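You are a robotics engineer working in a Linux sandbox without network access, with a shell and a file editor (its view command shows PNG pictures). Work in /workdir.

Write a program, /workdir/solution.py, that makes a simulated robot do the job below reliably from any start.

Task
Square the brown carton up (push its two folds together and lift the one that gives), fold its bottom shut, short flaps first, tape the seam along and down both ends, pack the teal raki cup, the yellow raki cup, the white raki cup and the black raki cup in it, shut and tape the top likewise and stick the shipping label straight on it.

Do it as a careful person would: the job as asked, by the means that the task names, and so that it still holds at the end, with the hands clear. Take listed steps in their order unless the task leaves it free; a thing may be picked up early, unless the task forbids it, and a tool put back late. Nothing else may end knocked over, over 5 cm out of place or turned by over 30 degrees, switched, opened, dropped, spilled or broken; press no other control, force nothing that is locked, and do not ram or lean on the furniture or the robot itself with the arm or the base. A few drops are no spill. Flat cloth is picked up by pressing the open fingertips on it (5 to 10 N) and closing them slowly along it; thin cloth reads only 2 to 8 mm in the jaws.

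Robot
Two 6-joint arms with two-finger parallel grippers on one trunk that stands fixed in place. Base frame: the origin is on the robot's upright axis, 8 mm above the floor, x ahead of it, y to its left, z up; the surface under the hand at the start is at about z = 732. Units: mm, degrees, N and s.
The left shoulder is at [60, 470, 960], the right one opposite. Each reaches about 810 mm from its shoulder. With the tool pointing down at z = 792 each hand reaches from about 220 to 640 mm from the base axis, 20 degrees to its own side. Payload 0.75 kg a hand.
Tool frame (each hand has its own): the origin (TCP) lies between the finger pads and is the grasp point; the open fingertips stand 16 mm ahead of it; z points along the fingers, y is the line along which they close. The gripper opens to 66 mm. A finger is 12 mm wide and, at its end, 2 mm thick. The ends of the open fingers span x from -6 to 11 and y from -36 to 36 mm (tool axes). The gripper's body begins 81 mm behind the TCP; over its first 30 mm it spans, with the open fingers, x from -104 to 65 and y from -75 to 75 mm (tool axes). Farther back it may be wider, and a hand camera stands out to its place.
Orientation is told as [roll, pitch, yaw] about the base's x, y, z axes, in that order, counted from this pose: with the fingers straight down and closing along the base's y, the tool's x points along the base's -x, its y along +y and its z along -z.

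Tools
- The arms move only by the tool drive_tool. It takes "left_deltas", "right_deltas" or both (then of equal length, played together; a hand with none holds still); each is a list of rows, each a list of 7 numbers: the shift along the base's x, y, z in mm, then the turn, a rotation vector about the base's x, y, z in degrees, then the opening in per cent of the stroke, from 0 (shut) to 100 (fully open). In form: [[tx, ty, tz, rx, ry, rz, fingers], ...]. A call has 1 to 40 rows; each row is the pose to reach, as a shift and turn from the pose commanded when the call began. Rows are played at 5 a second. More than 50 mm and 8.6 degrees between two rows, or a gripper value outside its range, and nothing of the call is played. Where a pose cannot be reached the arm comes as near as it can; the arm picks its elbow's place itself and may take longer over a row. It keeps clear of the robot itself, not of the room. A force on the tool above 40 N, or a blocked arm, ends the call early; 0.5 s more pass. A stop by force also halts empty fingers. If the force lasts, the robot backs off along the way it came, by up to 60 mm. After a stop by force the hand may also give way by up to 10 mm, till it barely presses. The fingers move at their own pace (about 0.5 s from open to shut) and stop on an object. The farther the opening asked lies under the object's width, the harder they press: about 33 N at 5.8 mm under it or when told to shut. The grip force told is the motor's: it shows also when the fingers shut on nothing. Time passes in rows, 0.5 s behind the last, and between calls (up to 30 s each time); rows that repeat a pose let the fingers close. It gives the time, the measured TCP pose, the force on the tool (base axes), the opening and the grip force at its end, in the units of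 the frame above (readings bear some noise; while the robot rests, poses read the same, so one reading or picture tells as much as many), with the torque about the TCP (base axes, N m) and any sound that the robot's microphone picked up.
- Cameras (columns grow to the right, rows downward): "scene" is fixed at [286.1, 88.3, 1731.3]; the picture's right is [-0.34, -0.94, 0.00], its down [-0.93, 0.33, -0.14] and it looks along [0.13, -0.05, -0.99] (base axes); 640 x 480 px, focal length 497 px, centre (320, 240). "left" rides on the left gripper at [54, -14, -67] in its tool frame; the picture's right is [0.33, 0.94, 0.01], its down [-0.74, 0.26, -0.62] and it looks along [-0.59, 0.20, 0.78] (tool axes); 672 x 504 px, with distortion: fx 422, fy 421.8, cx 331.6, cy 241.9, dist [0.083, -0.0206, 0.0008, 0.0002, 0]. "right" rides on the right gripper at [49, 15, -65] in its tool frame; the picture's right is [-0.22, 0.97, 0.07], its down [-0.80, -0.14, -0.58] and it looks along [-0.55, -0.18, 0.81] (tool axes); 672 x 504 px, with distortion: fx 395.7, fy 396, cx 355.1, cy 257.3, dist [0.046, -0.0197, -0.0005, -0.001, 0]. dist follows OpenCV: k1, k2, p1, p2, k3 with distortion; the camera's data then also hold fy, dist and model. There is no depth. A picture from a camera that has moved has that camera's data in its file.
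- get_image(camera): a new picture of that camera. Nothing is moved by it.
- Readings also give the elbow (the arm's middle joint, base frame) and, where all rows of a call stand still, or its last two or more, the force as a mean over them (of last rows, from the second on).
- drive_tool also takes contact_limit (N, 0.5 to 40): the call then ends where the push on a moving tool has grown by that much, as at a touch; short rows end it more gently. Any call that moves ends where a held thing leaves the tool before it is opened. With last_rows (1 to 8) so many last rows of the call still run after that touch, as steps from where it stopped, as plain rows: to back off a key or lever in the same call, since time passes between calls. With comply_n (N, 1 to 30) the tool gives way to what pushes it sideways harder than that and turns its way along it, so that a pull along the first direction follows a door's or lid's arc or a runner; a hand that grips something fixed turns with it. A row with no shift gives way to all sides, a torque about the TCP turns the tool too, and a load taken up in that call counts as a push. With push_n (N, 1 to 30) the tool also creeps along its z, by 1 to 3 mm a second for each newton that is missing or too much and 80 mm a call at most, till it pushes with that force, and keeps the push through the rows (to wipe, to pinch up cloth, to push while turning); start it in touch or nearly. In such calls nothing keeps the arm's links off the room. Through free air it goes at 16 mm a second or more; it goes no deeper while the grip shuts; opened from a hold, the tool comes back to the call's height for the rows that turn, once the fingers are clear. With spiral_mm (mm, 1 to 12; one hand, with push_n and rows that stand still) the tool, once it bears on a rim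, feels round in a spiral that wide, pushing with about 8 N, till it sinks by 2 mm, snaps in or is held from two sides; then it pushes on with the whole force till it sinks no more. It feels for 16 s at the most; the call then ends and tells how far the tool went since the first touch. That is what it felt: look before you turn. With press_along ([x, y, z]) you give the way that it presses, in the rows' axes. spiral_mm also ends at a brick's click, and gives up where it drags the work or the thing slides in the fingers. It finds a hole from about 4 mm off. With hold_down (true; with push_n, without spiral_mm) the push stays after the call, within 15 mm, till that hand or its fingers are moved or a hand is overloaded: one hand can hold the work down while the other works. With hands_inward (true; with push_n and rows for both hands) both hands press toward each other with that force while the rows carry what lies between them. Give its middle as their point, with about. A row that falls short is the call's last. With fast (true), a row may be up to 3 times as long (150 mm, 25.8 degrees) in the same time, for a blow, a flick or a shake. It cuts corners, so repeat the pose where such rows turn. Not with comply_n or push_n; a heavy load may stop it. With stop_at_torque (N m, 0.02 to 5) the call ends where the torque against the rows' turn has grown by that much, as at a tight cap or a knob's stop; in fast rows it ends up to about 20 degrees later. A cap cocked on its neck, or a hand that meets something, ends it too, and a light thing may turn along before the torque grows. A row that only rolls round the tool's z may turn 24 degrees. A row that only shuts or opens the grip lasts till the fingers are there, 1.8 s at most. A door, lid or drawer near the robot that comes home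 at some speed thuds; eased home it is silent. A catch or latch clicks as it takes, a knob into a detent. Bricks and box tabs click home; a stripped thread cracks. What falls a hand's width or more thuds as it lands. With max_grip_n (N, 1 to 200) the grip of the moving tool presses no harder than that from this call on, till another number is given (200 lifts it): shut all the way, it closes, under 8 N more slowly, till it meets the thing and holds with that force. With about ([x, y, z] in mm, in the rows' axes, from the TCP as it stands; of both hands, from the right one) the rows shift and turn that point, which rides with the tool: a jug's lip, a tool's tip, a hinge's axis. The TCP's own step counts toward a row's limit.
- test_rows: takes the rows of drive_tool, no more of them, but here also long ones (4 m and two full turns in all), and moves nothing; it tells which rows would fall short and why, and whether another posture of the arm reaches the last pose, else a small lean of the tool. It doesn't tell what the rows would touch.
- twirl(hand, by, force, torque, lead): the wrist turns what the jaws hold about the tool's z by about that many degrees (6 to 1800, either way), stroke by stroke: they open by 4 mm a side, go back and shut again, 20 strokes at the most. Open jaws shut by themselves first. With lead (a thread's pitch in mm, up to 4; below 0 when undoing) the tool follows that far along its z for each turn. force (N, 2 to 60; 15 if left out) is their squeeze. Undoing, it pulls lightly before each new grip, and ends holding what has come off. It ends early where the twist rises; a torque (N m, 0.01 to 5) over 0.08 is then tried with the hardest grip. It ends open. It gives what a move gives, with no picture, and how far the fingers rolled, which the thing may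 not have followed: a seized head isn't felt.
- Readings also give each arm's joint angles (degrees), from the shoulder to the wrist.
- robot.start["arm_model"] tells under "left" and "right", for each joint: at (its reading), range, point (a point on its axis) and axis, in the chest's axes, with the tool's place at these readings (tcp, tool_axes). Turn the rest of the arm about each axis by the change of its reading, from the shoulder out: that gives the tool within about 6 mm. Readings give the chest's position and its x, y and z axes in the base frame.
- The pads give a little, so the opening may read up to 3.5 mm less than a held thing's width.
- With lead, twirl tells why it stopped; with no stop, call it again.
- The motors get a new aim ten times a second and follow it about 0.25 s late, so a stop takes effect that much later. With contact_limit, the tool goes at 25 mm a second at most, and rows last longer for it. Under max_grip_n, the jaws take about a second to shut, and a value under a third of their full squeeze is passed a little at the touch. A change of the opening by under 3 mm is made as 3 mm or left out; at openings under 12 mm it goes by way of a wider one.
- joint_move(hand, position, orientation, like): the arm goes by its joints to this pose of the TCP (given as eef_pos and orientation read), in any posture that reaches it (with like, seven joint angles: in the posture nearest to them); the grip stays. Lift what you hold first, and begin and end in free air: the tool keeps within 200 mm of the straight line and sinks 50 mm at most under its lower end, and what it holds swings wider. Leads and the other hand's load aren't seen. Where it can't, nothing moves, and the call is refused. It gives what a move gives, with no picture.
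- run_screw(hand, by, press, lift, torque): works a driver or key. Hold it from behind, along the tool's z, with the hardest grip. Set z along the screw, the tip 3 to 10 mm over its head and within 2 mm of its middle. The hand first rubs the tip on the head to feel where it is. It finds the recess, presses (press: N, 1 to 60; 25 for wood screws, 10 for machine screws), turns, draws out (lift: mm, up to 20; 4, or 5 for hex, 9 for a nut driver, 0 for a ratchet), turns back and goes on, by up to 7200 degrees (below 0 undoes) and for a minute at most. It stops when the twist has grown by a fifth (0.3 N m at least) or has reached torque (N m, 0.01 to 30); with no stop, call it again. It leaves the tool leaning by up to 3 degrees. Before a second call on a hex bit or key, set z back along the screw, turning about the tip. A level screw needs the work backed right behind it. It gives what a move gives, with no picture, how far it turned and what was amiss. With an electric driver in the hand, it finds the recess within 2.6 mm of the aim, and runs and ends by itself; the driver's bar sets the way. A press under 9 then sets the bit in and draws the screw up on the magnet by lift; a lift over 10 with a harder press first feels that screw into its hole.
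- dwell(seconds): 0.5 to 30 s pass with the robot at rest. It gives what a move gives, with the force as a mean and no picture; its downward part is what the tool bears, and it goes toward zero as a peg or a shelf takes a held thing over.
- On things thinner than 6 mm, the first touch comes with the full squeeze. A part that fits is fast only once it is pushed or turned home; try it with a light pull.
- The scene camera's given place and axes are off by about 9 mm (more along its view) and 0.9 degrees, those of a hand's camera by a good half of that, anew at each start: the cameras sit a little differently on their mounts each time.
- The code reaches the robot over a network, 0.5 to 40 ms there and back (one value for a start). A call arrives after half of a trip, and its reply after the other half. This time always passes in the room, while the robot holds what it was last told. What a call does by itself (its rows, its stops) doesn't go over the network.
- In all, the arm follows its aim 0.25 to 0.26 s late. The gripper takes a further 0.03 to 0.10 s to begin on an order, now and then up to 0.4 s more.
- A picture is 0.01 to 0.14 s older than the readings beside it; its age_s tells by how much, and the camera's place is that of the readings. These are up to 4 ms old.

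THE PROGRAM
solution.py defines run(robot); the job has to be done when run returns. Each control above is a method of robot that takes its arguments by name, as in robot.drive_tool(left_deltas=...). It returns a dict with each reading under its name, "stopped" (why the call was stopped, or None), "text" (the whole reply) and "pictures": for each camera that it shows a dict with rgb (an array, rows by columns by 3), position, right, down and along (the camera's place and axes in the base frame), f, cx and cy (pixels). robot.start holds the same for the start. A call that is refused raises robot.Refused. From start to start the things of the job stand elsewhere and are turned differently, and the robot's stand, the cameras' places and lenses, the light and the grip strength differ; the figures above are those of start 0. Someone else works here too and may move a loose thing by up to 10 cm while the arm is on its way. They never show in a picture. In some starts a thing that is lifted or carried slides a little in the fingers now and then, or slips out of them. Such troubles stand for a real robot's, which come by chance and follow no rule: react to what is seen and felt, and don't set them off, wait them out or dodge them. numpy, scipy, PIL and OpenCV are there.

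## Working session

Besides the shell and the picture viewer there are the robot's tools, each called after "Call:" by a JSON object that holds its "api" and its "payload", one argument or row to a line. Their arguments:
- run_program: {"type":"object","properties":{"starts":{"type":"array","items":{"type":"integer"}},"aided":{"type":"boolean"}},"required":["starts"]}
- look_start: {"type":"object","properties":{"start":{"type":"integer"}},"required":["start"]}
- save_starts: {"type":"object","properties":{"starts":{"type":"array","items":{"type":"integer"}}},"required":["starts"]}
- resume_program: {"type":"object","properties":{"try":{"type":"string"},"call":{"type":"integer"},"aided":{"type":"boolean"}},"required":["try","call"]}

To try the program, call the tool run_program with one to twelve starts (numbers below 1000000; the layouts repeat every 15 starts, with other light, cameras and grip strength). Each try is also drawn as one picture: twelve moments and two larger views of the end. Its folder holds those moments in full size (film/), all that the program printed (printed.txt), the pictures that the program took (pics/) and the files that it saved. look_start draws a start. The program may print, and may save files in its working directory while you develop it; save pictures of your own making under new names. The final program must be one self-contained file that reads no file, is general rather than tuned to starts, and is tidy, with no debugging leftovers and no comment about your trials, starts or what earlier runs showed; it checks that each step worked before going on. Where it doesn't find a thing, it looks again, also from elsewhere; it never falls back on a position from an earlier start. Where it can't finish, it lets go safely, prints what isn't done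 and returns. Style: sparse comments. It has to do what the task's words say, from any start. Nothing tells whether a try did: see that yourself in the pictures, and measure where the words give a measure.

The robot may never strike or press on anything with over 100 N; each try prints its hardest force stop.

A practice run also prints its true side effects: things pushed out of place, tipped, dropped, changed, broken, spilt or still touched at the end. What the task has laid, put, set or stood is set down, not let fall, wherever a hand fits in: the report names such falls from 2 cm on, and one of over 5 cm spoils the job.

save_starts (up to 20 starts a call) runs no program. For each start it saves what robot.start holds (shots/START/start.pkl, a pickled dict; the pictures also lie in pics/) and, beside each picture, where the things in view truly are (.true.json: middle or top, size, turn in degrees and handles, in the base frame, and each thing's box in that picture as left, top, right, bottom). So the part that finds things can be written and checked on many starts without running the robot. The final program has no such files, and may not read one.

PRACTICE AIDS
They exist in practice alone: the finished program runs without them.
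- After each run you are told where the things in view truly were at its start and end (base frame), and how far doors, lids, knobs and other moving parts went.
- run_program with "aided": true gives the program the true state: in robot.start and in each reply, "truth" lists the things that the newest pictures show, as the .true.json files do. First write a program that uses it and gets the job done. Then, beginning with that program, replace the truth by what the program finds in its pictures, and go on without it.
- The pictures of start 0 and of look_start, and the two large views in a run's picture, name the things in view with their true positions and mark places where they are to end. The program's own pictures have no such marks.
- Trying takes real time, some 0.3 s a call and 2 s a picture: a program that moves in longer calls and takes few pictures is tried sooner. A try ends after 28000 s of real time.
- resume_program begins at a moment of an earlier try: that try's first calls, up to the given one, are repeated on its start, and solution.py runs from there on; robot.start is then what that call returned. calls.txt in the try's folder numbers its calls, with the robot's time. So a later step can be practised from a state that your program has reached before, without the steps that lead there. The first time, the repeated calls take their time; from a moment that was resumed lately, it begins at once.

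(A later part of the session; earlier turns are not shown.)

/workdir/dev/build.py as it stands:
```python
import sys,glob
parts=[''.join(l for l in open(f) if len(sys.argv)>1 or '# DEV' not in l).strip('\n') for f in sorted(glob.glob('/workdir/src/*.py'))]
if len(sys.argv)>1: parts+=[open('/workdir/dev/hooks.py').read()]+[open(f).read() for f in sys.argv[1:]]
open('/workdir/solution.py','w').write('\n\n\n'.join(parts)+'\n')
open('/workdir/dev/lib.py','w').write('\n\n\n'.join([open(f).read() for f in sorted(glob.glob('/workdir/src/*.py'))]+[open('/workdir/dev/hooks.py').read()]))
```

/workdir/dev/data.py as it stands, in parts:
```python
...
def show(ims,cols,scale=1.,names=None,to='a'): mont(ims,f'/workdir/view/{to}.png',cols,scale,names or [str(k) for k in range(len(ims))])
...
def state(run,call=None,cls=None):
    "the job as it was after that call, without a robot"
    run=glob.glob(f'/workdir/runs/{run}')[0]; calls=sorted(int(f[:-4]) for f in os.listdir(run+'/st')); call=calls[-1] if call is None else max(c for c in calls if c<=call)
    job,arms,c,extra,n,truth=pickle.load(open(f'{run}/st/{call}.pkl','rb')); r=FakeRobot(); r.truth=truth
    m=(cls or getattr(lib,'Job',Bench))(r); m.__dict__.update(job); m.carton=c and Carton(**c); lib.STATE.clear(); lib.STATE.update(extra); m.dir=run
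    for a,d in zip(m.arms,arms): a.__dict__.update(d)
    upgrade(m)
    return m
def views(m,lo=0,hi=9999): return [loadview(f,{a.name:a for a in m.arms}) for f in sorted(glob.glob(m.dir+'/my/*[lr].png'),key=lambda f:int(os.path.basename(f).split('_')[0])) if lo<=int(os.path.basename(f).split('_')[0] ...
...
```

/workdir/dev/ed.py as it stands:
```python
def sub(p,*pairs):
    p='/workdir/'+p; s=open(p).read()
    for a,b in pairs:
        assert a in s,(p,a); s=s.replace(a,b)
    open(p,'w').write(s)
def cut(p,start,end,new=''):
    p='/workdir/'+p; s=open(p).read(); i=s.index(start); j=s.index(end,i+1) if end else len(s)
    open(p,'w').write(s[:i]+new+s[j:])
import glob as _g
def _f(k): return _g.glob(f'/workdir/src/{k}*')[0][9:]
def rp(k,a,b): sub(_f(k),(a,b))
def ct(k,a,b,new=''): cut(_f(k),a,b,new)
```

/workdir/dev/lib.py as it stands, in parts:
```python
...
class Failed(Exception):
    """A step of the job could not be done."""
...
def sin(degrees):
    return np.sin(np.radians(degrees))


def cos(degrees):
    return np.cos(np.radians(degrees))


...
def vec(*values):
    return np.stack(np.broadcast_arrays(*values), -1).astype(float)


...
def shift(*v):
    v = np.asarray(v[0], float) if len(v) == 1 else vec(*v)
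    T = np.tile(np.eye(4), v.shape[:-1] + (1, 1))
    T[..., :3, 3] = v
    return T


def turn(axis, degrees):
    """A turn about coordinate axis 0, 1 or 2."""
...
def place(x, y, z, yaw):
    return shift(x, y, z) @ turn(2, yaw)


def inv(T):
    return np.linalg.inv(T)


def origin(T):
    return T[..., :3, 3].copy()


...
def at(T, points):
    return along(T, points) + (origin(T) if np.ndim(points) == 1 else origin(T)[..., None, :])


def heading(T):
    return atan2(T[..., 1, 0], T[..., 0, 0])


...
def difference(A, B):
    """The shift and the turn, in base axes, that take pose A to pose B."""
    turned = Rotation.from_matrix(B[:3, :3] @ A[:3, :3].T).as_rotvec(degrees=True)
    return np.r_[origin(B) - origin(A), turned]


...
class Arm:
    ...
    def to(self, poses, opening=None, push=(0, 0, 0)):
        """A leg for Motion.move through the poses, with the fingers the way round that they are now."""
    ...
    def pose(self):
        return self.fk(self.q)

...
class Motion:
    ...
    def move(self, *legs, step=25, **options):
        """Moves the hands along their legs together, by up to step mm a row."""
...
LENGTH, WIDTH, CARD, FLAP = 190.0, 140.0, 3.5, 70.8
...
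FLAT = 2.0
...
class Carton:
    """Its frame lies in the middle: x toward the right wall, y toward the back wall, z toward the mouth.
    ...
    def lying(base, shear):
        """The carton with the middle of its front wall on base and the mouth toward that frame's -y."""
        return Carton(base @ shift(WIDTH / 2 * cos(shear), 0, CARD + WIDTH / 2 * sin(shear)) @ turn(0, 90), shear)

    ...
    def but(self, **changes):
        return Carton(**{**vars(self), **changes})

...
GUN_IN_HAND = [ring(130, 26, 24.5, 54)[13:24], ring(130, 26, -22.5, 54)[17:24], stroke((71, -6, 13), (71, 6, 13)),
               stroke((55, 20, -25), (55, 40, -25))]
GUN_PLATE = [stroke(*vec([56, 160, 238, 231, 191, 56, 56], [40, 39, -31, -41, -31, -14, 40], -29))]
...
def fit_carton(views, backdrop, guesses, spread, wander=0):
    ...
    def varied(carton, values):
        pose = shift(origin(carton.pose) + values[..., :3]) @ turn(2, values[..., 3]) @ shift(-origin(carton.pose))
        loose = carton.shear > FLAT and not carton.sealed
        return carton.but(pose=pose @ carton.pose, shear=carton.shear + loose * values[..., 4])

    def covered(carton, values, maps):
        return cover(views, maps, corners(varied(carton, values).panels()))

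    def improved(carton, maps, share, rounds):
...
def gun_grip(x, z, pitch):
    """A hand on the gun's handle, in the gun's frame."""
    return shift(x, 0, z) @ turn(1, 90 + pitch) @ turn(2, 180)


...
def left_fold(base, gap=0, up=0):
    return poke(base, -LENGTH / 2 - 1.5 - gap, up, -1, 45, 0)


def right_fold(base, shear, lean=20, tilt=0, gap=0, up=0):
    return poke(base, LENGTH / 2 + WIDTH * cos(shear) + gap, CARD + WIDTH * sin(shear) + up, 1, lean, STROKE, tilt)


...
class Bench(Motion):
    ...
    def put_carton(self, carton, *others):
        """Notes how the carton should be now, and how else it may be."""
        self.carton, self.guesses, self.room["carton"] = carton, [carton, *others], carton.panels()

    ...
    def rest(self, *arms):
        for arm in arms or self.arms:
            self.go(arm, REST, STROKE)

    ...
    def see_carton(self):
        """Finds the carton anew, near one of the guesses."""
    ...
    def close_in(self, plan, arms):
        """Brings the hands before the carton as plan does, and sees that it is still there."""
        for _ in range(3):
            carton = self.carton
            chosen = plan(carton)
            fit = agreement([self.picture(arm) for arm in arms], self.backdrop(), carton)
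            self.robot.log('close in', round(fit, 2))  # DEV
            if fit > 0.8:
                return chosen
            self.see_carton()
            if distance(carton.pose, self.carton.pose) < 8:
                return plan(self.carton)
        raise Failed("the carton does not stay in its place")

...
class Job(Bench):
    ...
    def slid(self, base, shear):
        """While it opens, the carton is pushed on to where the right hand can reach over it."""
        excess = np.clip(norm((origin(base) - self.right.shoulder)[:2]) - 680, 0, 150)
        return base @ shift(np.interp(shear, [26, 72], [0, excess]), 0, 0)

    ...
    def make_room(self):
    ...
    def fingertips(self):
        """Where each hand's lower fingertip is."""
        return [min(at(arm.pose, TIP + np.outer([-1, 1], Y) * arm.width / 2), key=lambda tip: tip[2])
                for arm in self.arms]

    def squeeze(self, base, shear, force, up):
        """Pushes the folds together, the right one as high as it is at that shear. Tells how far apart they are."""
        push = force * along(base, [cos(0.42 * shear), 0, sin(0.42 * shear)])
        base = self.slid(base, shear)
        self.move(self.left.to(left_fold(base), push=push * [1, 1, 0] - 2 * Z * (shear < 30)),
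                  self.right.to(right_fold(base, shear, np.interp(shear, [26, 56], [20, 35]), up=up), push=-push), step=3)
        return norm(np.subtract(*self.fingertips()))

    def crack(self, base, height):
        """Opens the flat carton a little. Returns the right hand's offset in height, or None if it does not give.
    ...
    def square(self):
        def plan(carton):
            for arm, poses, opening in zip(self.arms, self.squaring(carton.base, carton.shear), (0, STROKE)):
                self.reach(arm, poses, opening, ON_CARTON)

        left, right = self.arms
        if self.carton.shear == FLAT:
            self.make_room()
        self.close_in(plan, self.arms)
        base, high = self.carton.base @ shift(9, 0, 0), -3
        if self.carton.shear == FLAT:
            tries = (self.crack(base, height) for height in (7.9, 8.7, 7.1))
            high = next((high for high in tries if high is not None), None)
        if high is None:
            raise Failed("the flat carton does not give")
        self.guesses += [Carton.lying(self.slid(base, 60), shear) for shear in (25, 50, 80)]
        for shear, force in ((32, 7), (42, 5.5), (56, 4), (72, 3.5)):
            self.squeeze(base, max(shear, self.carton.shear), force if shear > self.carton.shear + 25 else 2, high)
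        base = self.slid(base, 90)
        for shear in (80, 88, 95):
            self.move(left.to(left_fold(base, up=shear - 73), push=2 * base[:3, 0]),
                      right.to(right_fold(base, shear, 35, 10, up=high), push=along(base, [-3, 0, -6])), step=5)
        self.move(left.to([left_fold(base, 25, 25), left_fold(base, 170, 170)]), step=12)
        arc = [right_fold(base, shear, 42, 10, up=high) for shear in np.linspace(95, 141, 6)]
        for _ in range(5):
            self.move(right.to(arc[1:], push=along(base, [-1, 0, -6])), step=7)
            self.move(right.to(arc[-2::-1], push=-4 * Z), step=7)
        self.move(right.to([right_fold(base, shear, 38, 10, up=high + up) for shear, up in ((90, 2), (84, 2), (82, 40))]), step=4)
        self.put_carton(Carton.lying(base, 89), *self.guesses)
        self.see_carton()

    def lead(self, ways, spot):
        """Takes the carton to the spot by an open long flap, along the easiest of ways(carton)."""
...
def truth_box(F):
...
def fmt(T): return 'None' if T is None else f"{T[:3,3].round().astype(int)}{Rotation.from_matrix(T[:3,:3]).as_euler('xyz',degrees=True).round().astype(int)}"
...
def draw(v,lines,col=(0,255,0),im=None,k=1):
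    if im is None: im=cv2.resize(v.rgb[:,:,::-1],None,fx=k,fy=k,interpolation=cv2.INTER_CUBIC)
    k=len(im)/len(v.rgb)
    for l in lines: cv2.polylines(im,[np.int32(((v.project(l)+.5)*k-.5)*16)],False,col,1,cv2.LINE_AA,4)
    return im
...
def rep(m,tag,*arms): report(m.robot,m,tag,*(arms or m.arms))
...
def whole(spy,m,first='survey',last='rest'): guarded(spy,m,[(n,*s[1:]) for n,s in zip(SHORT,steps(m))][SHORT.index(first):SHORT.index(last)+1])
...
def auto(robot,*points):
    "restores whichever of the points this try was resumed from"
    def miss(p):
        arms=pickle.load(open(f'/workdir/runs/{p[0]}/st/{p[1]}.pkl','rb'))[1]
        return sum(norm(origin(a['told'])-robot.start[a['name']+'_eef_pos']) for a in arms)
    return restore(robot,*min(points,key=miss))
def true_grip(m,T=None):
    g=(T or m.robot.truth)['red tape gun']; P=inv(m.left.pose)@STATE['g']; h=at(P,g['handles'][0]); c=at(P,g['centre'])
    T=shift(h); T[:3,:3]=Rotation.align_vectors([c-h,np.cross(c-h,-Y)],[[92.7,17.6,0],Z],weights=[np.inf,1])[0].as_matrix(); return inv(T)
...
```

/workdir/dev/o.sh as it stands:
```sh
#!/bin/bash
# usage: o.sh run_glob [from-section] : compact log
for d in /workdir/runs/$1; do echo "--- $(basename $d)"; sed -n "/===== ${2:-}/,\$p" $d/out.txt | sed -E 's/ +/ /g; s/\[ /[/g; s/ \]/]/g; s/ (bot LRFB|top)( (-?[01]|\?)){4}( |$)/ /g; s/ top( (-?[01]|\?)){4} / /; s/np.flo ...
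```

```bash
cd /workdir && dev/o.sh '106_start97' square | head -60 | cut -c1-220
```

```text
--- 106_start97
#114 ===== square t 226.7
#114 squaring [469 73.7 -89] -11.807273867555494 ((3.399777989675912), array([455., 80., -118]))
#118 spot black 1 [275 -174 751][0 0 0] 0.46 [-0.7 -0.7 -0.2 0]
#120 grasp black cup right 5.0
#130 spot gun 1 [410 253 780][0 0 15] 0.34 [-2.6 1.3 -0.2 0.9]
#132 grasp tape gun left 21.7
#139 laid 0 [-1.2 1.7 -1.8]
#141 drag [469 73.7 -89] [455 80 -118] [-60 -80 9 200 80 9] 6 6
#147 dragged wall ? 2 178 [468 75 750][0 0 -119] L e[5 6 0] F[0 1 4] w0 R e[4 1 3] F[5 0 4] w0
#163 carton [431 16 757][90 0 -119] 2 [0 0 0 0] 0.99 off[-0.3 -0.4 0 0 0.1 0.6] true 2 [-0 0 0 0.4]
#169 close in 0.99
#181 crack [8.5 0.2 8.4 329.9 8.1] 25.3
#188 RETRY the left hand cannot reach [595 313 932] ['set_up1911', 'square1873', 'move436']
#205 carton [459 35 808][90 0 -110] 48 [0 0 0 0] 0.96 off[-0.7 0 1.7 -0.1 0.1 0.6] true 48 [0.1 0 0 0.4]
#211 close in 0.99
#244 carton [452 15 786][90 0 -110] 2 [0 0 0 0] 0.92 off[-0.5 0.9 17.8 0.2 -0 0.4] true 11 [0 -0 0 0]
#250 close in 0.94
#284 carton [452 15 786][90 0 -110] 2 [0 0 0 0] 0.92 off[-0.1 1.4 17.8 0.2 -0 0.4] true 11 [0 -0 0 0]
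#290 close in 0.94
#323 carton [452 15 786][90 0 -110] 2 [0 0 0 0] 0.92 off[-0.5 1.5 17.8 0.2 -0 0.4] true 11 [0 -0 0 0]
#329 close in 0.95
#364 carton [452 15 786][90 0 -110] 2 [0 0 0 0] 0.92 off[-0.4 1.4 17.8 0.2 -0 0.3] true 11 [0 -0 0 0]
#370 close in 0.95
#405 carton [452 15 786][90 0 -110] 2 [0 0 0 0] 0.92 off[-0.4 1.6 17.8 0.2 -0 0.2] true 11 [0 -0 0 0]
#411 close in 0.95
#446 carton [452 15 786][90 0 -110] 2 [0 0 0 0] 0.92 off[-0.1 1.7 17.8 0.2 -0 0.3] true 11 [0 -0 0 0]
#446 RETRY the carton does not stand where it should ['set_up1919']
#464 carton [451 13 786][90 0 -109] 2 [0 0 0 0] 0.91 off[-1.5 -0.7 17.6 0.1 0.2 0.8] true 11 [0.1 0 0 0.2]
#470 close in 0.94
#504 carton [452 15 786][90 0 -110] 2 [0 0 0 0] 0.92 off[-0.5 1.3 17.7 0.2 0.1 0.5] true 11 [0 -0 0 0]
#510 close in 0.94
#543 carton [452 15 786][90 0 -110] 2 [0 0 0 0] 0.92 off[-0.3 1.3 17.7 0.1 -0.2 0.4] true 11 [0 0 0 0]
#549 close in 0.94
#582 carton [452 15 786][90 0 -110] 2 [0 0 0 0] 0.92 off[-0.2 1.1 17.7 0.1 -0.2 0.3] true 11 [0 0 0 0]
#588 close in 0.94
#621 carton [452 15 786][90 0 -110] 2 [0 0 0 0] 0.92 off[-0.3 1.3 17.7 0.1 -0.2 0.3] true 11 [0 0 0 0]
#627 close in 0.94
#660 carton [452 15 786][90 0 -110] 2 [0 0 0 0] 0.92 off[-0.3 1.4 17.8 0.2 -0 0.3] true 11 [0 -0 0 0]
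#666 close in 0.94
#701 carton [452 15 786][90 0 -110] 2 [0 0 0 0] 0.92 off[-0.2 1.4 17.7 0.1 -0.2 0.3] true 11 [0 0 0 0]
#701 RETRY the carton does not stand where it should ['set_up1919']
#719 carton [451 13 786][90 0 -109] 2 [0 0 0 0] 0.91 off[-1.5 -1.2 17.6 0.1 0.2 0.8] true 11 [0.1 0 0 0.2]
#725 close in 0.93
#758 carton [452 15 786][90 0 -110] 2 [0 0 0 0] 0.92 off[-0.7 1.6 17.7 0.2 0.1 0.4] true 11 [0 -0 0 0]
#764 close in 0.94
#797 carton [452 15 786][90 0 -110] 2 [0 0 0 0] 0.92 off[-0.1 1.5 17.7 0.1 -0.2 0.4] true 11 [0 0 0 0]
#803 close in 0.94
#837 carton [452 15 786][90 0 -110] 2 [0 0 0 0] 0.92 off[0 1.3 17.8 0.2 -0 0.3] true 11 [0 -0 0 0]
#843 close in 0.94
#877 carton [452 15 786][90 0 -110] 2 [0 0 0 0] 0.92 off[0.1 1.7 17.8 0.2 -0 0.2] true 11 [0 -0 0 0]
#883 close in 0.95
#917 carton [452 16 786][90 0 -110] 2 [0 0 0 0] 0.92 off[-0.1 1.9 17.8 0.2 -0 0.3] true 11 [0 -0 0 0]
#923 close in 0.95
#956 carton [452 15 786][90 0 -110] 2 [0 0 0 0] 0.92 off[-0.2 1.6 17.7 0.1 -0.2 0.4] true 11 [0 0 0 0]
#956 RETRY the carton does not stand where it should ['set_up1919']
#974 carton [450 12 786][90 0 -109] 2 [0 0 0 0] 0.91 off[-1.8 -1.5 17.6 0.1 0.2 0.8] true 11 [0.1 0 0 0.2]
#980 close in 0.93
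#1013 carton [452 16 786][90 0 -110] 2 [0 0 0 0] 0.92 off[-0 2 17.7 0.2 0.1 0.4] true 11 [0 -0 0 0]
#1019 close in 0.94
```

```bash
cd /workdir && for d in runs/10[3-6]_*; do n=$(basename $d); grep -E " (-122 -40 -29|-88 12 -20|110 -23 66) " $d/out.txt | sed -E 's/ +/ /g; s/\[ /[/g; s/\.//g; s/F .*//; s/ (-122 -40 -29|-88 12 -20|110 -23 66)//' | paste - - - | sed "s/^/$n /"; done | cut -c1-200
```

```text
103_start75 #419 [-122 1 -42] true [-122 -1 -38] lean-30 	#750 [-121 2 -42] true [-121 -1 -37] lean-30 	
103_start77 #385 [-123 1 -42] true [-122 1 -40] lean-30 	#715 [-121 2 -42] true [-122 -5 -39] lean-30 	
103_start80 #431 [-121 0 -41] true [-120 1 -42] lean-29 	#765 [-122 0 -41] true [-122 2 -41] lean-29 	
103_start83 #513 [-121 0 -40] true [-125 -3 -38] lean-29 	#883 [-123 1 -42] true [-122 4 -41] lean-30 	
103_start84 #383 [-120 1 -41] true [-121 3 -41] lean-29 	#686 [-122 1 -41] true [-123 2 -40] lean-29 	
103_start85 #354 [-122 2 -41] true [-130 3 -38] lean-29 	#703 [-125 -0 -40] true [-128 2 -37] lean-29 	
103_start89 #406 [-123 0 -42] true [-124 -3 -42] lean-29 	#727 [-122 -0 -43] true [-123 -3 -42] lean-29 	
104_start75 #419 [-122 1 -41] true [-122 -1 -38] lean-30 		
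105_start75 #383 [-122 2 -42] true [-122 1 -40] lean-30 	#738 [-122 1 -42] true [-122 -2 -37] lean-30 	
105_start85 #361 [-122 2 -41] true [-128 7 -38] lean-29 	#703 [-123 1 -42] true [-127 3 -39] lean-29 	#803 [-122 0 -43] true [-124 0 -40] lean-29 
105_start86 #382 [-121 1 -43] true [-121 -1 -42] lean-30 	#699 [-122 1 -42] true [-121 -1 -42] lean-30 	
105_start87 #353 [-124 2 -43] true [-122 12 -46] lean-29 	#721 [-121 2 -43] true [-120 9 -43] lean-29 	
106_start90 #362 [-122 0 -43] true [-123 1 -43] lean-29 	#682 [-122 1 -41] true [-124 0 -41] lean-30 	
106_start91 #355 [-121 -0 -42] true [-121 -0 -41] lean-30 	#683 [-121 0 -42] true [-122 4 -40] lean-30 	
106_start92 #427 [-122 1 -40] true [-122 0 -39] lean-29 	#827 [-122 1 -42] true [-123 0 -39] lean-30 	
106_start93 #355 [-122 1 -41] true [-123 4 -42] lean-29 	#699 [-120 -0 -39] true [-121 5 -39] lean-29 	
106_start94 #399 [-122 3 -41] true [-119 2 -48] lean-28 		
106_start95 #435 [-122 0 -43] true [-122 6 -40] lean-29 	#770 [-121 1 -43] true [-121 4 -40] lean-30 	
106_start96 #380 [-122 0 -41] true [-122 3 -41] lean-29 	#710 [-123 1 -41] true [-123 7 -39] lean-30 	
```

```bash
cd /workdir && for d in runs/10[3-6]_*; do n=$(basename $d); grep -E " (-88.0 12.0 -20.0|110.0 -23.0 66.0) " $d/out.txt | sed -E 's/ +/ /g; s/\[ /[/g; s/ (-88.0 12.0 -20.0|110.0 -23.0 66.0)//; s/\.//g; s/F .*//; ' | paste - - | sed "s/^/$n /"; done | cut -c1-200
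```

```text
103_start75 #421 [-81 1 6] true [-76 -2 13] lean-24 	#428 [105 0 -27] true [113 -2 -37] lean62 
103_start75 #752 [-80 2 6] true [-74 -1 13] lean-24 	#759 [104 -1 -28] true [112 2 -38] lean62 
103_start77 #387 [-83 -0 6] true [-73 0 14] lean-25 	#394 [108 -0 -28] true [113 -0 -35] lean61 
103_start77 #717 [-81 1 7] true [-76 -4 13] lean-23 	#724 [104 -1 -27] true [112 -4 -41] lean59 
103_start80 #433 [-82 0 8] true [-74 -1 14] lean-23 	#440 [106 -2 -27] true [112 -8 -35] lean63 
103_start80 #767 [-81 -1 8] true [-74 1 13] lean-23 	#774 [107 -2 -26] true [112 1 -34] lean63 
103_start83 #515 [-81 1 6] true [-76 -5 13] lean-24 	#522 [107 -1 -28] true [112 -6 -40] lean60 
103_start83 #885 [-80 1 5] true [-66 2 13] lean-26 	#892 [106 -2 -26] true [112 -2 -40] lean60 
103_start84 #385 [-81 -0 7] true [-73 3 14] lean-24 	#392 [108 -1 -26] true [112 1 -36] lean62 
103_start84 #688 [-81 1 7] true [-73 3 13] lean-23 	#695 [107 -0 -26] true [112 1 -36] lean62 
103_start85 #357 [-81 2 3] true [-77 1 14] lean-26 	#364 [107 -1 -29] true [113 -4 -46] lean58 
103_start85 #705 [-79 2 4] true [-70 3 15] lean-26 	#712 [103 1 -28] true [112 -1 -45] lean59 
103_start89 #408 [-80 -0 7] true [-72 -4 13] lean-24 	#415 [108 -2 -26] true [112 -13 -30] lean63 
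103_start89 #729 [-81 -0 7] true [-75 -3 13] lean-24 	#736 [110 -1 -28] true [113 -5 -32] lean63 
104_start75 #421 [-81 1 6] true [-78 -1 13] lean-24 	#428 [100 -1 -26] true [112 -3 -41] lean60 
105_start75 #385 [-81 0 6] true [-74 1 14] lean-24 	#740 [-79 2 5] true [-72 0 13] lean-24 
105_start85 #364 [-81 2 4] true [-75 2 13] lean-26 	#705 [-79 1 4] true [-71 1 14] lean-26 
105_start85 #805 [-78 2 4] true [-69 0 13] lean-25 	
105_start86 #384 [-81 1 7] true [-73 -6 13] lean-24 	#701 [-81 1 7] true [-74 -2 12] lean-24 
105_start87 #357 [-80 1 7] true [-67 8 14] lean-26 	#723 [-80 -0 9] true [-69 4 14] lean-24 
106_start90 #365 [-82 1 6] true [-74 -3 14] lean-25 	#372 [107 -2 -27] true [112 -0 -37] lean62 
106_start90 #685 [-82 1 6] true [-76 -4 13] lean-24 	#692 [107 -2 -28] true [112 -3 -35] lean62 
106_start91 #358 [-80 0 5] true [-70 -2 14] lean-26 	#365 [105 -3 -27] true [112 -3 -39] lean61 
106_start91 #686 [-79 2 5] true [-70 8 14] lean-26 	#693 [103 1 -27] true [113 8 -41] lean60 
106_start92 #430 [-81 1 7] true [-73 -5 13] lean-24 	#437 [108 0 -27] true [112 -4 -33] lean62 
106_start92 #830 [-80 1 7] true [-75 -4 13] lean-23 	#837 [109 0 -28] true [113 -1 -35] lean62 
106_start93 #358 [-81 0 5] true [-69 1 14] lean-25 	#365 [104 -2 -25] true [112 -3 -39] lean61 
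106_start93 #702 [-80 1 5] true [-69 7 14] lean-25 	#709 [103 -1 -25] true [112 4 -36] lean62 
106_start94 #408 [-99 12 -15] true [-111 4 -30] lean-14 	#415 [80 -3 -12] true [-133 2 -14] lean68 
106_start95 #438 [-82 2 7] true [-78 -1 14] lean-23 	#445 [109 -2 -26] true [112 -14 -31] lean63 
106_start95 #773 [-81 1 7] true [-75 -1 14] lean-23 	#780 [108 1 -29] true [112 2 -35] lean63 
106_start96 #383 [-80 1 7] true [-73 -0 13] lean-24 	#390 [107 -2 -27] true [111 -5 -33] lean63 
106_start96 #713 [-79 2 6] true [-70 -2 12] lean-25 	#720 [107 -2 -27] true [112 -3 -34] lean62 
```

```bash
cd /workdir && ./p <<'E'
m=state('106_start94',382); V=views(m,374,384); print([v.name for v in V])
T=m.robot.truth
G=true_grip(m); F=shift(0,-1,0)@gun_grip(45,-10,38.8)
ims=[]
for v in V:
    o=GUN_IN_HAND if v.name.endswith('l') else GUN_PLATE
    im=draw(v,[at(m.left.pose@inv(G),l) for l in o],(0,255,0))
    im=draw(v,[at(m.left.pose@inv(F),l) for l in o],(255,0,255),im)
    ims.append(im)
show(ims,3)
E
```

```text
['378_r', '381_r', '383_l']
```

View /workdir/view/a.png

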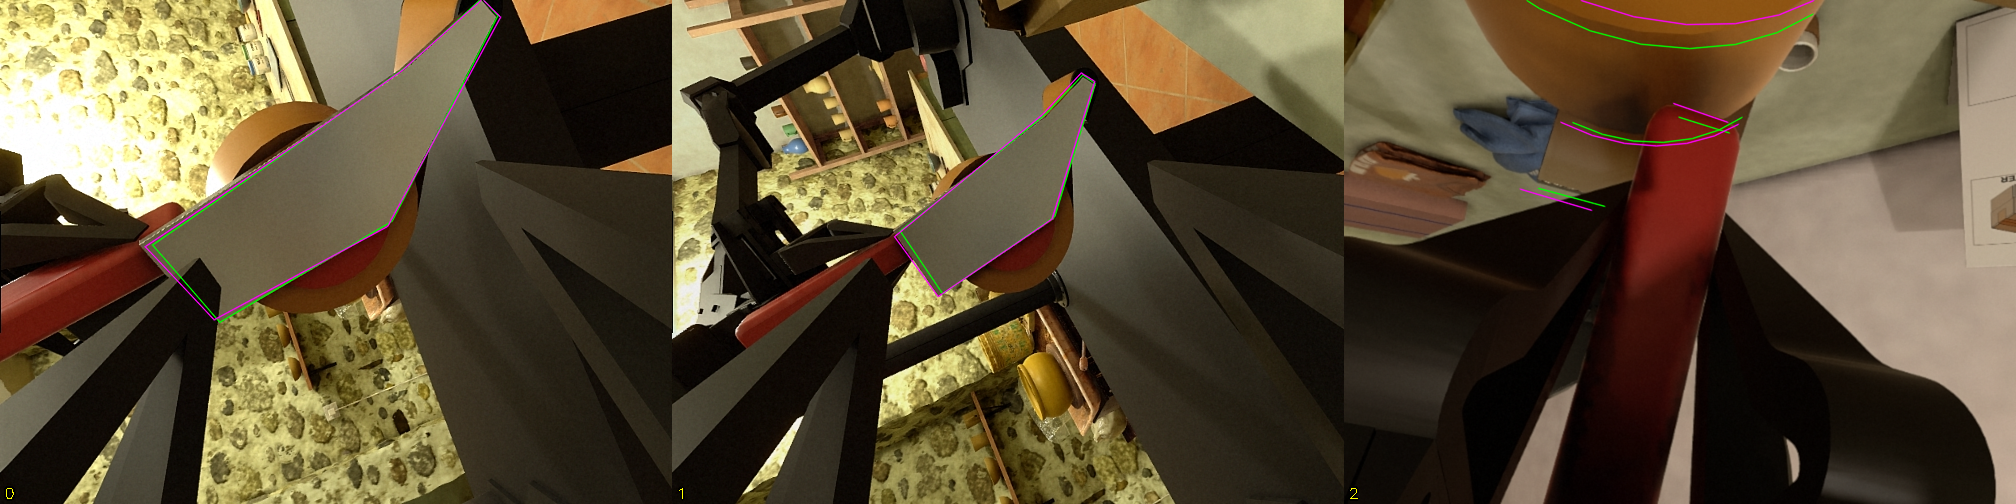

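```bash
cd /workdir && ./p <<'E'
for c in list(range(176,189))+list(range(209,224)):
    m=state('106_start97',c); T,th=truth_box(m.robot.truth); B=lib.STATE['g']@T
    tips=[at(inv(B),t) for t in m.fingertips()]
    fold=vec(95+140*cos(th),0,3.5+140*sin(th))
    print(c,round(th),fmt(B),'L',tips[0].round(1),'R-fold',(tips[1]-fold).round(1),'eR',difference(m.right.target,m.right.pose)[:3].round())
E
sed -n 205,225p runs/106_start97/calls.txt | cut -c1-150
```

```text
176 2 [461  69 751][   0    0 -120] L [-92.4  -2.2   1.2] R-fold [2.5 1.3 0. ] eR [-3. -1. -1.]
177 2 [459  68 754][   1   -1 -120] L [-91.2  -1.7   0.9] R-fold [2.8 0.9 2.3] eR [-6. -3. -5.]
178 2 [459  68 757][   1   -2 -119] L [-90.9  -1.8  -1. ] R-fold [2.1 0.8 5.4] eR [-5. -3. -4.]
179 2 [460  69 760][   2   -3 -120] L [-90.1  -1.8  -2.9] R-fold [1.5 0.9 7.9] eR [-6. -3. -5.]
180 2 [461  70 764][   3   -4 -119] L [-89.2  -2.3  -4.3] R-fold [ 0.3  1.2 10.4] eR [-6. -4. -5.]
181 2 [462  72 769][   4   -5 -119] L [-87.3  -2.4  -7.3] R-fold [-1.9  1.9 14.9] eR [-5. -4. -3.]
182 2 [464  75 774][   5   -7 -119] L [-84.6  -2.9 -10.3] R-fold [-5.   2.5 19.1] eR [-4. -3. -0.]
183 2 [467  82 780][   6   -9 -119] L [-79.4  -2.3 -14.2] R-fold [-10.8   4.   25.7] eR [-1. -2.  1.]
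184 2 [473  93 788][   8  -12 -118] L [-70.2  -3.8 -18.4] R-fold [-21.4   5.5  33.2] eR [ 0. -1.  3.]
185 2 [481 106 791][   9  -15 -118] L [-57.   -4.8 -22.4] R-fold [-35.9   6.9  39.7] eR [ 0. -0.  2.]
186 2 [483 114 793][  10  -16 -118] L [-49.3  -4.9 -24.1] R-fold [-44.4   7.3  43.4] eR [0. 0. 2.]
187 2 [487 122 798][  10  -15 -117] L [-39.6  -4.8 -25.1] R-fold [-55.5   7.   44.9] eR [-1. -0.  1.]
188 2 [491 129 805][  10  -13 -117] L [-35.1  -4.2 -25.3] R-fold [-67.1   8.3  45.2] eR [-0. -1.  1.]
209 48 [477  78 751][   0    0 -111] L [-109.2   -2.9   71.3] R-fold [15.4  0.4 70.5] eR [-1. -0. -1.]
210 48 [477  78 751][   0    0 -111] L [-109.2   -2.9   71.3] R-fold [15.3  0.5 70.5] eR [-0. -0. -1.]
211 48 [477  78 751][   0    0 -111] L [-109.2   -2.9   71.3] R-fold [15.3  0.5 70.5] eR [-0. -0. -1.]
212 2 [477  78 751][   0    0 -111] L [-76.5  -2.8   9.9] R-fold [-39.5  -2.9  98.2] eR [-3.  3.  0.]
213 2 [477  78 751][   0    0 -111] L [-76.5  -2.7   9.9] R-fold [-39.5  -2.9  98.1] eR [-3.  3.  0.]
214 2 [477  78 751][   0    0 -111] L [-76.5  -2.6  10. ] R-fold [-54.3  -0.7 109.7] eR [-1.  2. -0.]
215 2 [477  78 751][   0    0 -111] L [-76.6  -2.2  10. ] R-fold [-89.2  -3.5 125.3] eR [-3.  2. -2.]
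216 6 [476  78 751][   0    0 -110] L [-77.1  -3.7  11.7] R-fold [-105.7   -8.9  113.3] eR [-8.  3. -8.]
217 11 [476  78 751][   0    0 -110] L [-77.   -3.5  17.4] R-fold [-122.3   -7.9  101.7] eR [ -8.   2. -10.]
218 11 [476  78 751][   0    0 -110] L [-76.4  -4.   24.5] R-fold [-139.2   -9.1  101.9] eR [-9.  2. -9.]
219 11 [476  78 751][   0    0 -110] L [-257.6   -2.   170.9] R-fold [-139.3   -9.   102. ] eR [-9.  2. -9.]
220 11 [476  78 751][   0    0 -110] L [-257.7   -2.   171. ] R-fold [-232.8   -4.8   47.3] eR [ -5.  -2. -12.]
221 11 [476  78 751][   0    0 -110] L [-257.7   -2.   171. ] R-fold [-139.2   -1.3  102.3] eR [-1. -1. -9.]
222 11 [476  78 751][   0    0 -110] L [-257.7   -2.   171. ] R-fold [-232.5   -4.8   47.3] eR [ -5.  -3. -12.]
223 11 [476  78 751][   0    0 -110] L [-257.7   -2.   171. ] R-fold [-138.8   -2.   101.9] eR [-2. -1. -9.]
205 446.7 s get_image
206 457.0 s drive_tool
207 462.0 s drive_tool
208 463.0 s dwell
209 463.0 s get_image
210 464.1 s dwell
211 464.1 s get_image
212 469.7 s drive_tool
213 470.4 s drive_tool
214 472.4 s drive_tool
215 475.5 s drive_tool
216 477.7 s drive_tool
217 479.0 s drive_tool
218 480.3 s drive_tool
219 485.1 s drive_tool
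220 489.8 s drive_tool
221 494.4 s drive_tool
222 498.9 s drive_tool
223 503.4 s drive_tool
224 508.0 s drive_tool
225 512.7 s drive_tool
```

```bash
cd /workdir && python - <<'E'
import sys; sys.path.insert(0,'dev')
from ed import *
rp('50','''        pose = shift(origin(carton.pose) + values[..., :3]) @ turn(2, values[..., 3]) @ shift(-origin(carton.pose))
        loose = carton.shear > FLAT and not carton.sealed
        return carton.but(pose=pose @ carton.pose, shear=carton.shear + loose * values[..., 4])
''','''        loose = carton.shear > FLAT and not carton.sealed
        shear = np.maximum(carton.shear + loose * values[..., 4], FLAT)
        risen = shift(0, 0, WIDTH / 2 * (sin(shear) - sin(carton.shear)) * carton.pose[2, 1])
        pose = shift(origin(carton.pose) + values[..., :3]) @ turn(2, values[..., 3]) @ shift(-origin(carton.pose))
        return carton.but(pose=risen @ pose @ carton.pose, shear=shear)
''')
rp('80','''        if self.carton.shear == FLAT:
            self.make_room()
        self.close_in(plan, self.arms)
        base, high = self.carton.base @ shift(9, 0, 0), -3
        if self.carton.shear == FLAT:
            tries = (self.crack(base, height) for height in (7.9, 8.7, 7.1))
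            high = next((high for high in tries if high is not None), None)
        if high is None:
            raise Failed("the flat carton does not give")
        self.guesses += [Carton.lying(self.slid(base, 60), shear) for shear in (25, 50, 80)]
        for shear, force in ((32, 7), (42, 5.5), (56, 4), (72, 3.5)):
            self.squeeze(base, max(shear, self.carton.shear), force if shear > self.carton.shear + 25 else 2, high)
''','''        flat = self.carton.shear < FLAT + 2
        if flat:
            self.make_room()
        self.close_in(plan, self.arms)
        base, slack, high = self.carton.base @ shift(9, 0, 0), self.carton.shear, -3
        if flat:
            tries = (self.crack(base, height) for height in (7.9, 8.7, 7.1))
            high = next((high for high in tries if high is not None), None)
            if high is None:
                raise Failed("the flat carton does not give")
        else:
            self.move(left.to(left_fold(base, 18, 2)), right.to(right_fold(base, slack, up=high)), step=6)
            self.squeeze(base, slack, 2, high)
        self.guesses += [Carton.lying(self.slid(base, 60), shear) for shear in (FLAT, 20, 50, 80)]
        for shear, force in ((32, 7), (42, 5.5), (56, 4), (72, 3.5)):
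            if shear > slack:
                self.squeeze(base, shear, max(force * (shear - slack) / (shear - FLAT), 2), high)
                rep(self, f'squeezed {shear}')  # DEV
''')
rp('80','''        self.move(left.to([left_fold(base, 25, 25), left_fold(base, 170, 170)]), step=12)
''','''        self.move(left.to(left_fold(base, 25, 25)), step=12)
        self.put_carton(Carton.lying(base, 89), *self.guesses)
        self.rest(left)
''')
rp('80','''        self.put_carton(Carton.lying(base, 89), *self.guesses)
        self.see_carton()

    def lead''','''        self.see_carton()

    def lead''')
E
cat > exp/x.py <<'E'
def run(robot):
    spy,m=auto(robot,('106_start97',169),('106_start97',205),('106_start97',244))
    if spy.n==244:
        base=place(*origin(m.carton.base)[:2],m.table,heading(m.carton.base))
        m.put_carton(*[Carton.lying(base,s) for s in (89,2,20,50,80)]); m.see_carton()
    whole(spy,m,'square','square')
E
python dev/build.py exp/x.py
```

```text
(no output)
```

Call:
{"api": "resume_program", "payload": {
  "try": "106_start97",
  "call": 169,
  "aided": true
}}

```text
start 97: the program ran to its end; ended at 600 s after 93 calls; force stops 0; side effects: none; picture: runs/107_start97/film.png
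truly, at the start (base frame, mm): brown carton middle [472.0, 71.0, 751.0], turned -90.0 degrees; teal raki cup middle [374.0, -305.0, 774.0], turned -58.0 degrees; brown carton inside top [432.0, 71.0, 823.0], turned -90.0 degrees; yellow raki cup middle [446.0, -394.0, 774.0], turned 70.0 degrees; white raki cup middle [393.0, -216.0, 774.0], turned 126.0 degrees; black raki cup middle [278.0, -176.0, 774.0], turned 14.0 degrees; shipping label middle [570.0, -307.0, 825.0], turned -116.0 degrees; brown carton left bottom flap middle [394.0, 96.0, 758.0], turned to 0.0 degrees (shut 90.0, open 0.0); brown carton front bottom flap middle [390.0, 70.0, 751.0], turned to 0.0 degrees (shut 90.0, open 0.0); brown carton left wall middle [472.0, 96.0, 758.0], turned to 2.0 degrees (shut 90.0, open 0.0); brown carton back bottom flap middle [391.0, -69.0, 760.0], turned to 0.0 degrees (shut 90.0, open 0.0); brown carton back wall middle [473.0, -69.0, 760.0], turned to 178.0 degrees (shut 90.0, open 0.0); label feeder middle [594.0, -319.0, 787.0], turned -116.0 degrees; brown carton right wall middle [473.0, -94.0, 754.0], turned to 2.0 degrees (shut 90.0, open 0.0); brown carton left top flap middle [549.0, 97.0, 758.0], turned to 0.0 degrees (shut 90.0, open 0.0); brown carton front top flap middle [553.0, 71.0, 751.0], turned to 0.0 degrees (shut 90.0, open 0.0)
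truly, at the end (base frame, mm): brown carton middle [322.0, 84.0, 866.0], turned -99.0 degrees; teal raki cup middle [374.0, -305.0, 774.0], turned -58.0 degrees; brown carton inside top [393.0, 73.0, 906.0], turned -99.0 degrees; yellow raki cup middle [446.0, -394.0, 774.0], turned 70.0 degrees; white raki cup middle [462.0, -265.0, 774.0], turned 129.0 degrees; black raki cup middle [278.0, -280.0, 774.0], turned 25.0 degrees; shipping label middle [570.0, -307.0, 825.0], turned -116.0 degrees; brown carton left bottom flap middle [408.0, 168.0, 944.0], turned to 0.4 degrees (shut 90.0, open 0.0); brown carton right bottom flap middle [378.0, -23.0, 944.0], turned to 0.0 degrees (shut 90.0, open 0.0); brown carton right wall middle [378.0, -23.0, 866.0], turned to 89.1 degrees (shut 90.0, open 0.0); brown carton left wall middle [408.0, 168.0, 866.0], turned to 89.1 degrees (shut 90.0, open 0.0); brown carton front bottom flap middle [322.0, 84.0, 948.0], turned to 0.3 degrees (shut 90.0, open 0.0); brown carton back bottom flap middle [468.0, 60.0, 947.0], turned to -6.7 degrees (shut 90.0, open 0.0); brown carton right top flap middle [378.0, -23.0, 789.0], turned to -0.1 degrees (shut 90.0, open 0.0); red tape gun middle [455.0, 391.0, 779.0], turned 10.0 degrees; brown carton left top flap middle [408.0, 168.0, 789.0], turned to -0.0 degrees (shut 90.0, open 0.0)
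truly, parts that move: brown carton left bottom flap turns from 90 (shut) to 0 (open) degrees: 0 at the start, 0 to 0.5 on the way, 0.4 at the end; brown carton front bottom flap turns from 90 (shut) to 0 (open) degrees: 0 at the start, -0.1 to 0.3 on the way, 0.3 at the end; brown carton left wall turns from 90 (shut) to 0 (open) degrees: 2 at the start, 2 to 135 on the way, 89.1 at the end; brown carton back bottom flap turns from 90 (shut) to 0 (open) degrees: 0 at the start, -13.8 to 0 on the way, -6.7 at the end; brown carton back wall turns from 90 (shut) to 0 (open) degrees: 178 at the start, 45 to 178 on the way, 90.9 at the end; brown carton right wall turns from 90 (shut) to 0 (open) degrees: 2 at the start, 2 to 92.1 on the way, 89.1 at the end; brown carton left top flap turns from 90 (shut) to 0 (open) degrees: 0 at the start, 0 to 0 on the way, -0 at the end; brown carton front top flap turns from 90 (shut) to 0 (open) degrees: 0 at the start, 0 to 0 on the way, 0 at the end
```

Call:
{"api": "resume_program", "payload": {
  "try": "106_start97",
  "call": 205,
  "aided": true
}}

```text
start 97: the program ran to its end; ended at 631 s after 69 calls; force stops 0; side effects: none; picture: runs/108_start97/film.png
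truly, at the start (base frame, mm): brown carton middle [472.0, 71.0, 751.0], turned -90.0 degrees; teal raki cup middle [374.0, -305.0, 774.0], turned -58.0 degrees; brown carton inside top [432.0, 71.0, 823.0], turned -90.0 degrees; yellow raki cup middle [446.0, -394.0, 774.0], turned 70.0 degrees; white raki cup middle [393.0, -216.0, 774.0], turned 126.0 degrees; black raki cup middle [278.0, -176.0, 774.0], turned 14.0 degrees; shipping label middle [570.0, -307.0, 825.0], turned -116.0 degrees; brown carton left bottom flap middle [394.0, 96.0, 758.0], turned to 0.0 degrees (shut 90.0, open 0.0); brown carton front bottom flap middle [390.0, 70.0, 751.0], turned to 0.0 degrees (shut 90.0, open 0.0); brown carton left wall middle [472.0, 96.0, 758.0], turned to 2.0 degrees (shut 90.0, open 0.0); brown carton back bottom flap middle [391.0, -69.0, 760.0], turned to 0.0 degrees (shut 90.0, open 0.0); brown carton back wall middle [473.0, -69.0, 760.0], turned to 178.0 degrees (shut 90.0, open 0.0); label feeder middle [594.0, -319.0, 787.0], turned -116.0 degrees; brown carton right wall middle [473.0, -94.0, 754.0], turned to 2.0 degrees (shut 90.0, open 0.0); brown carton left top flap middle [549.0, 97.0, 758.0], turned to 0.0 degrees (shut 90.0, open 0.0); brown carton front top flap middle [553.0, 71.0, 751.0], turned to 0.0 degrees (shut 90.0, open 0.0)
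truly, at the end (base frame, mm): brown carton middle [320.0, 85.0, 866.0], turned -100.0 degrees; teal raki cup middle [374.0, -305.0, 774.0], turned -58.0 degrees; brown carton inside top [391.0, 72.0, 906.0], turned -100.0 degrees; yellow raki cup middle [446.0, -394.0, 774.0], turned 70.0 degrees; white raki cup middle [393.0, -216.0, 774.0], turned 126.0 degrees; black raki cup middle [278.0, -280.0, 774.0], turned 25.0 degrees; shipping label middle [570.0, -307.0, 825.0], turned -116.0 degrees; brown carton right bottom flap middle [374.0, -26.0, 944.0], turned to 0.0 degrees (shut 90.0, open 0.0); brown carton left bottom flap middle [407.0, 165.0, 944.0], turned to 0.4 degrees (shut 90.0, open 0.0); brown carton right wall middle [374.0, -26.0, 866.0], turned to 87.5 degrees (shut 90.0, open 0.0); brown carton left wall middle [407.0, 165.0, 866.0], turned to 87.5 degrees (shut 90.0, open 0.0); brown carton front bottom flap middle [320.0, 85.0, 948.0], turned to 0.2 degrees (shut 90.0, open 0.0); brown carton back bottom flap middle [465.0, 54.0, 947.0], turned to -6.9 degrees (shut 90.0, open 0.0); brown carton right top flap middle [374.0, -26.0, 789.0], turned to -0.1 degrees (shut 90.0, open 0.0); brown carton back wall middle [461.0, 54.0, 866.0], turned to 92.5 degrees (shut 90.0, open 0.0); red tape gun middle [455.0, 391.0, 779.0], turned 10.0 degrees
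truly, parts that move: brown carton left bottom flap turns from 90 (shut) to 0 (open) degrees: 0 at the start, 0 to 0.4 on the way, 0.4 at the end; brown carton front bottom flap turns from 90 (shut) to 0 (open) degrees: 0 at the start, 0 to 0.2 on the way, 0.2 at the end; brown carton left wall turns from 90 (shut) to 0 (open) degrees: 2 at the start, 2 to 135 on the way, 87.5 at the end; brown carton back bottom flap turns from 90 (shut) to 0 (open) degrees: 0 at the start, -16.5 to 0.1 on the way, -6.9 at the end; brown carton back wall turns from 90 (shut) to 0 (open) degrees: 178 at the start, 45 to 178 on the way, 92.5 at the end; brown carton right wall turns from 90 (shut) to 0 (open) degrees: 2 at the start, 2 to 135 on the way, 87.5 at the end; brown carton left top flap turns from 90 (shut) to 0 (open) degrees: 0 at the start, 0 to 0 on the way, -0 at the end; brown carton front top flap turns from 90 (shut) to 0 (open) degrees: 0 at the start, 0 to 1.6 on the way, 1.6 at the end
```

Call:
{"api": "resume_program", "payload": {
  "try": "106_start97",
  "call": 244,
  "aided": true
}}

```text
start 97: the program ran to its end; ended at 902 s after 145 calls; force stops 0; side effects: none; picture: runs/109_start97/film.png
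truly, at the start (base frame, mm): brown carton middle [472.0, 71.0, 751.0], turned -90.0 degrees; teal raki cup middle [374.0, -305.0, 774.0], turned -58.0 degrees; brown carton inside top [432.0, 71.0, 823.0], turned -90.0 degrees; yellow raki cup middle [446.0, -394.0, 774.0], turned 70.0 degrees; white raki cup middle [393.0, -216.0, 774.0], turned 126.0 degrees; black raki cup middle [278.0, -176.0, 774.0], turned 14.0 degrees; shipping label middle [570.0, -307.0, 825.0], turned -116.0 degrees; brown carton left bottom flap middle [394.0, 96.0, 758.0], turned to 0.0 degrees (shut 90.0, open 0.0); brown carton front bottom flap middle [390.0, 70.0, 751.0], turned to 0.0 degrees (shut 90.0, open 0.0); brown carton left wall middle [472.0, 96.0, 758.0], turned to 2.0 degrees (shut 90.0, open 0.0); brown carton back bottom flap middle [391.0, -69.0, 760.0], turned to 0.0 degrees (shut 90.0, open 0.0); brown carton back wall middle [473.0, -69.0, 760.0], turned to 178.0 degrees (shut 90.0, open 0.0); label feeder middle [594.0, -319.0, 787.0], turned -116.0 degrees; brown carton right wall middle [473.0, -94.0, 754.0], turned to 2.0 degrees (shut 90.0, open 0.0); brown carton left top flap middle [549.0, 97.0, 758.0], turned to 0.0 degrees (shut 90.0, open 0.0); brown carton front top flap middle [553.0, 71.0, 751.0], turned to 0.0 degrees (shut 90.0, open 0.0)
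truly, at the end (base frame, mm): brown carton middle [506.0, 213.0, 751.0], turned -103.0 degrees; teal raki cup middle [374.0, -305.0, 774.0], turned -58.0 degrees; brown carton inside top [468.0, 222.0, 823.0], turned -103.0 degrees; yellow raki cup middle [446.0, -394.0, 774.0], turned 70.0 degrees; white raki cup middle [393.0, -216.0, 774.0], turned 126.0 degrees; black raki cup middle [278.0, -280.0, 774.0], turned 25.0 degrees; shipping label middle [570.0, -307.0, 825.0], turned -116.0 degrees; slate slab middle [434.0, 576.0, 762.0], turned -92.0 degrees; red tape gun middle [455.0, 391.0, 779.0], turned 10.0 degrees; blue t-shirt middle [442.0, -719.0, 776.0], its own corners (two of the hem, then the upper outer ends) [[386.0, -739.0, 755.0], [414.0, -694.0, 751.0], [450.0, -753.0, 751.0], [447.0, -573.0, 757.0]], the middle of its top edge [483.0, -683.0, 751.0], 20% lying open; brown carton left bottom flap middle [438.0, 264.0, 789.0], turned to 0.3 degrees (shut 90.0, open 0.0); brown carton left wall middle [514.0, 247.0, 789.0], turned to 29.1 degrees (shut 90.0, open 0.0); brown carton front bottom flap middle [427.0, 231.0, 752.0], turned to 0.8 degrees (shut 90.0, open 0.0); label feeder middle [594.0, -319.0, 787.0], turned -116.0 degrees
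truly, parts that move: brown carton left bottom flap turns from 90 (shut) to 0 (open) degrees: 0 at the start, 0 to 0.4 on the way, 0.3 at the end; brown carton front bottom flap turns from 90 (shut) to 0 (open) degrees: 0 at the start, 0 to 0.8 on the way, 0.8 at the end; brown carton left wall turns from 90 (shut) to 0 (open) degrees: 2 at the start, 2 to 104.2 on the way, 29.1 at the end; brown carton back bottom flap turns from 90 (shut) to 0 (open) degrees: 0 at the start, 0 to 0.1 on the way, 0.1 at the end; brown carton back wall turns from 90 (shut) to 0 (open) degrees: 178 at the start, 75.8 to 178 on the way, 150.9 at the end; brown carton right wall turns from 90 (shut) to 0 (open) degrees: 2 at the start, 2 to 104.2 on the way, 29.1 at the end; brown carton left top flap turns from 90 (shut) to 0 (open) degrees: 0 at the start, 0 to 0.1 on the way, 0.1 at the end; brown carton front top flap turns from 90 (shut) to 0 (open) degrees: 0 at the start, 0 to 0.7 on the way, 0.7 at the end
```

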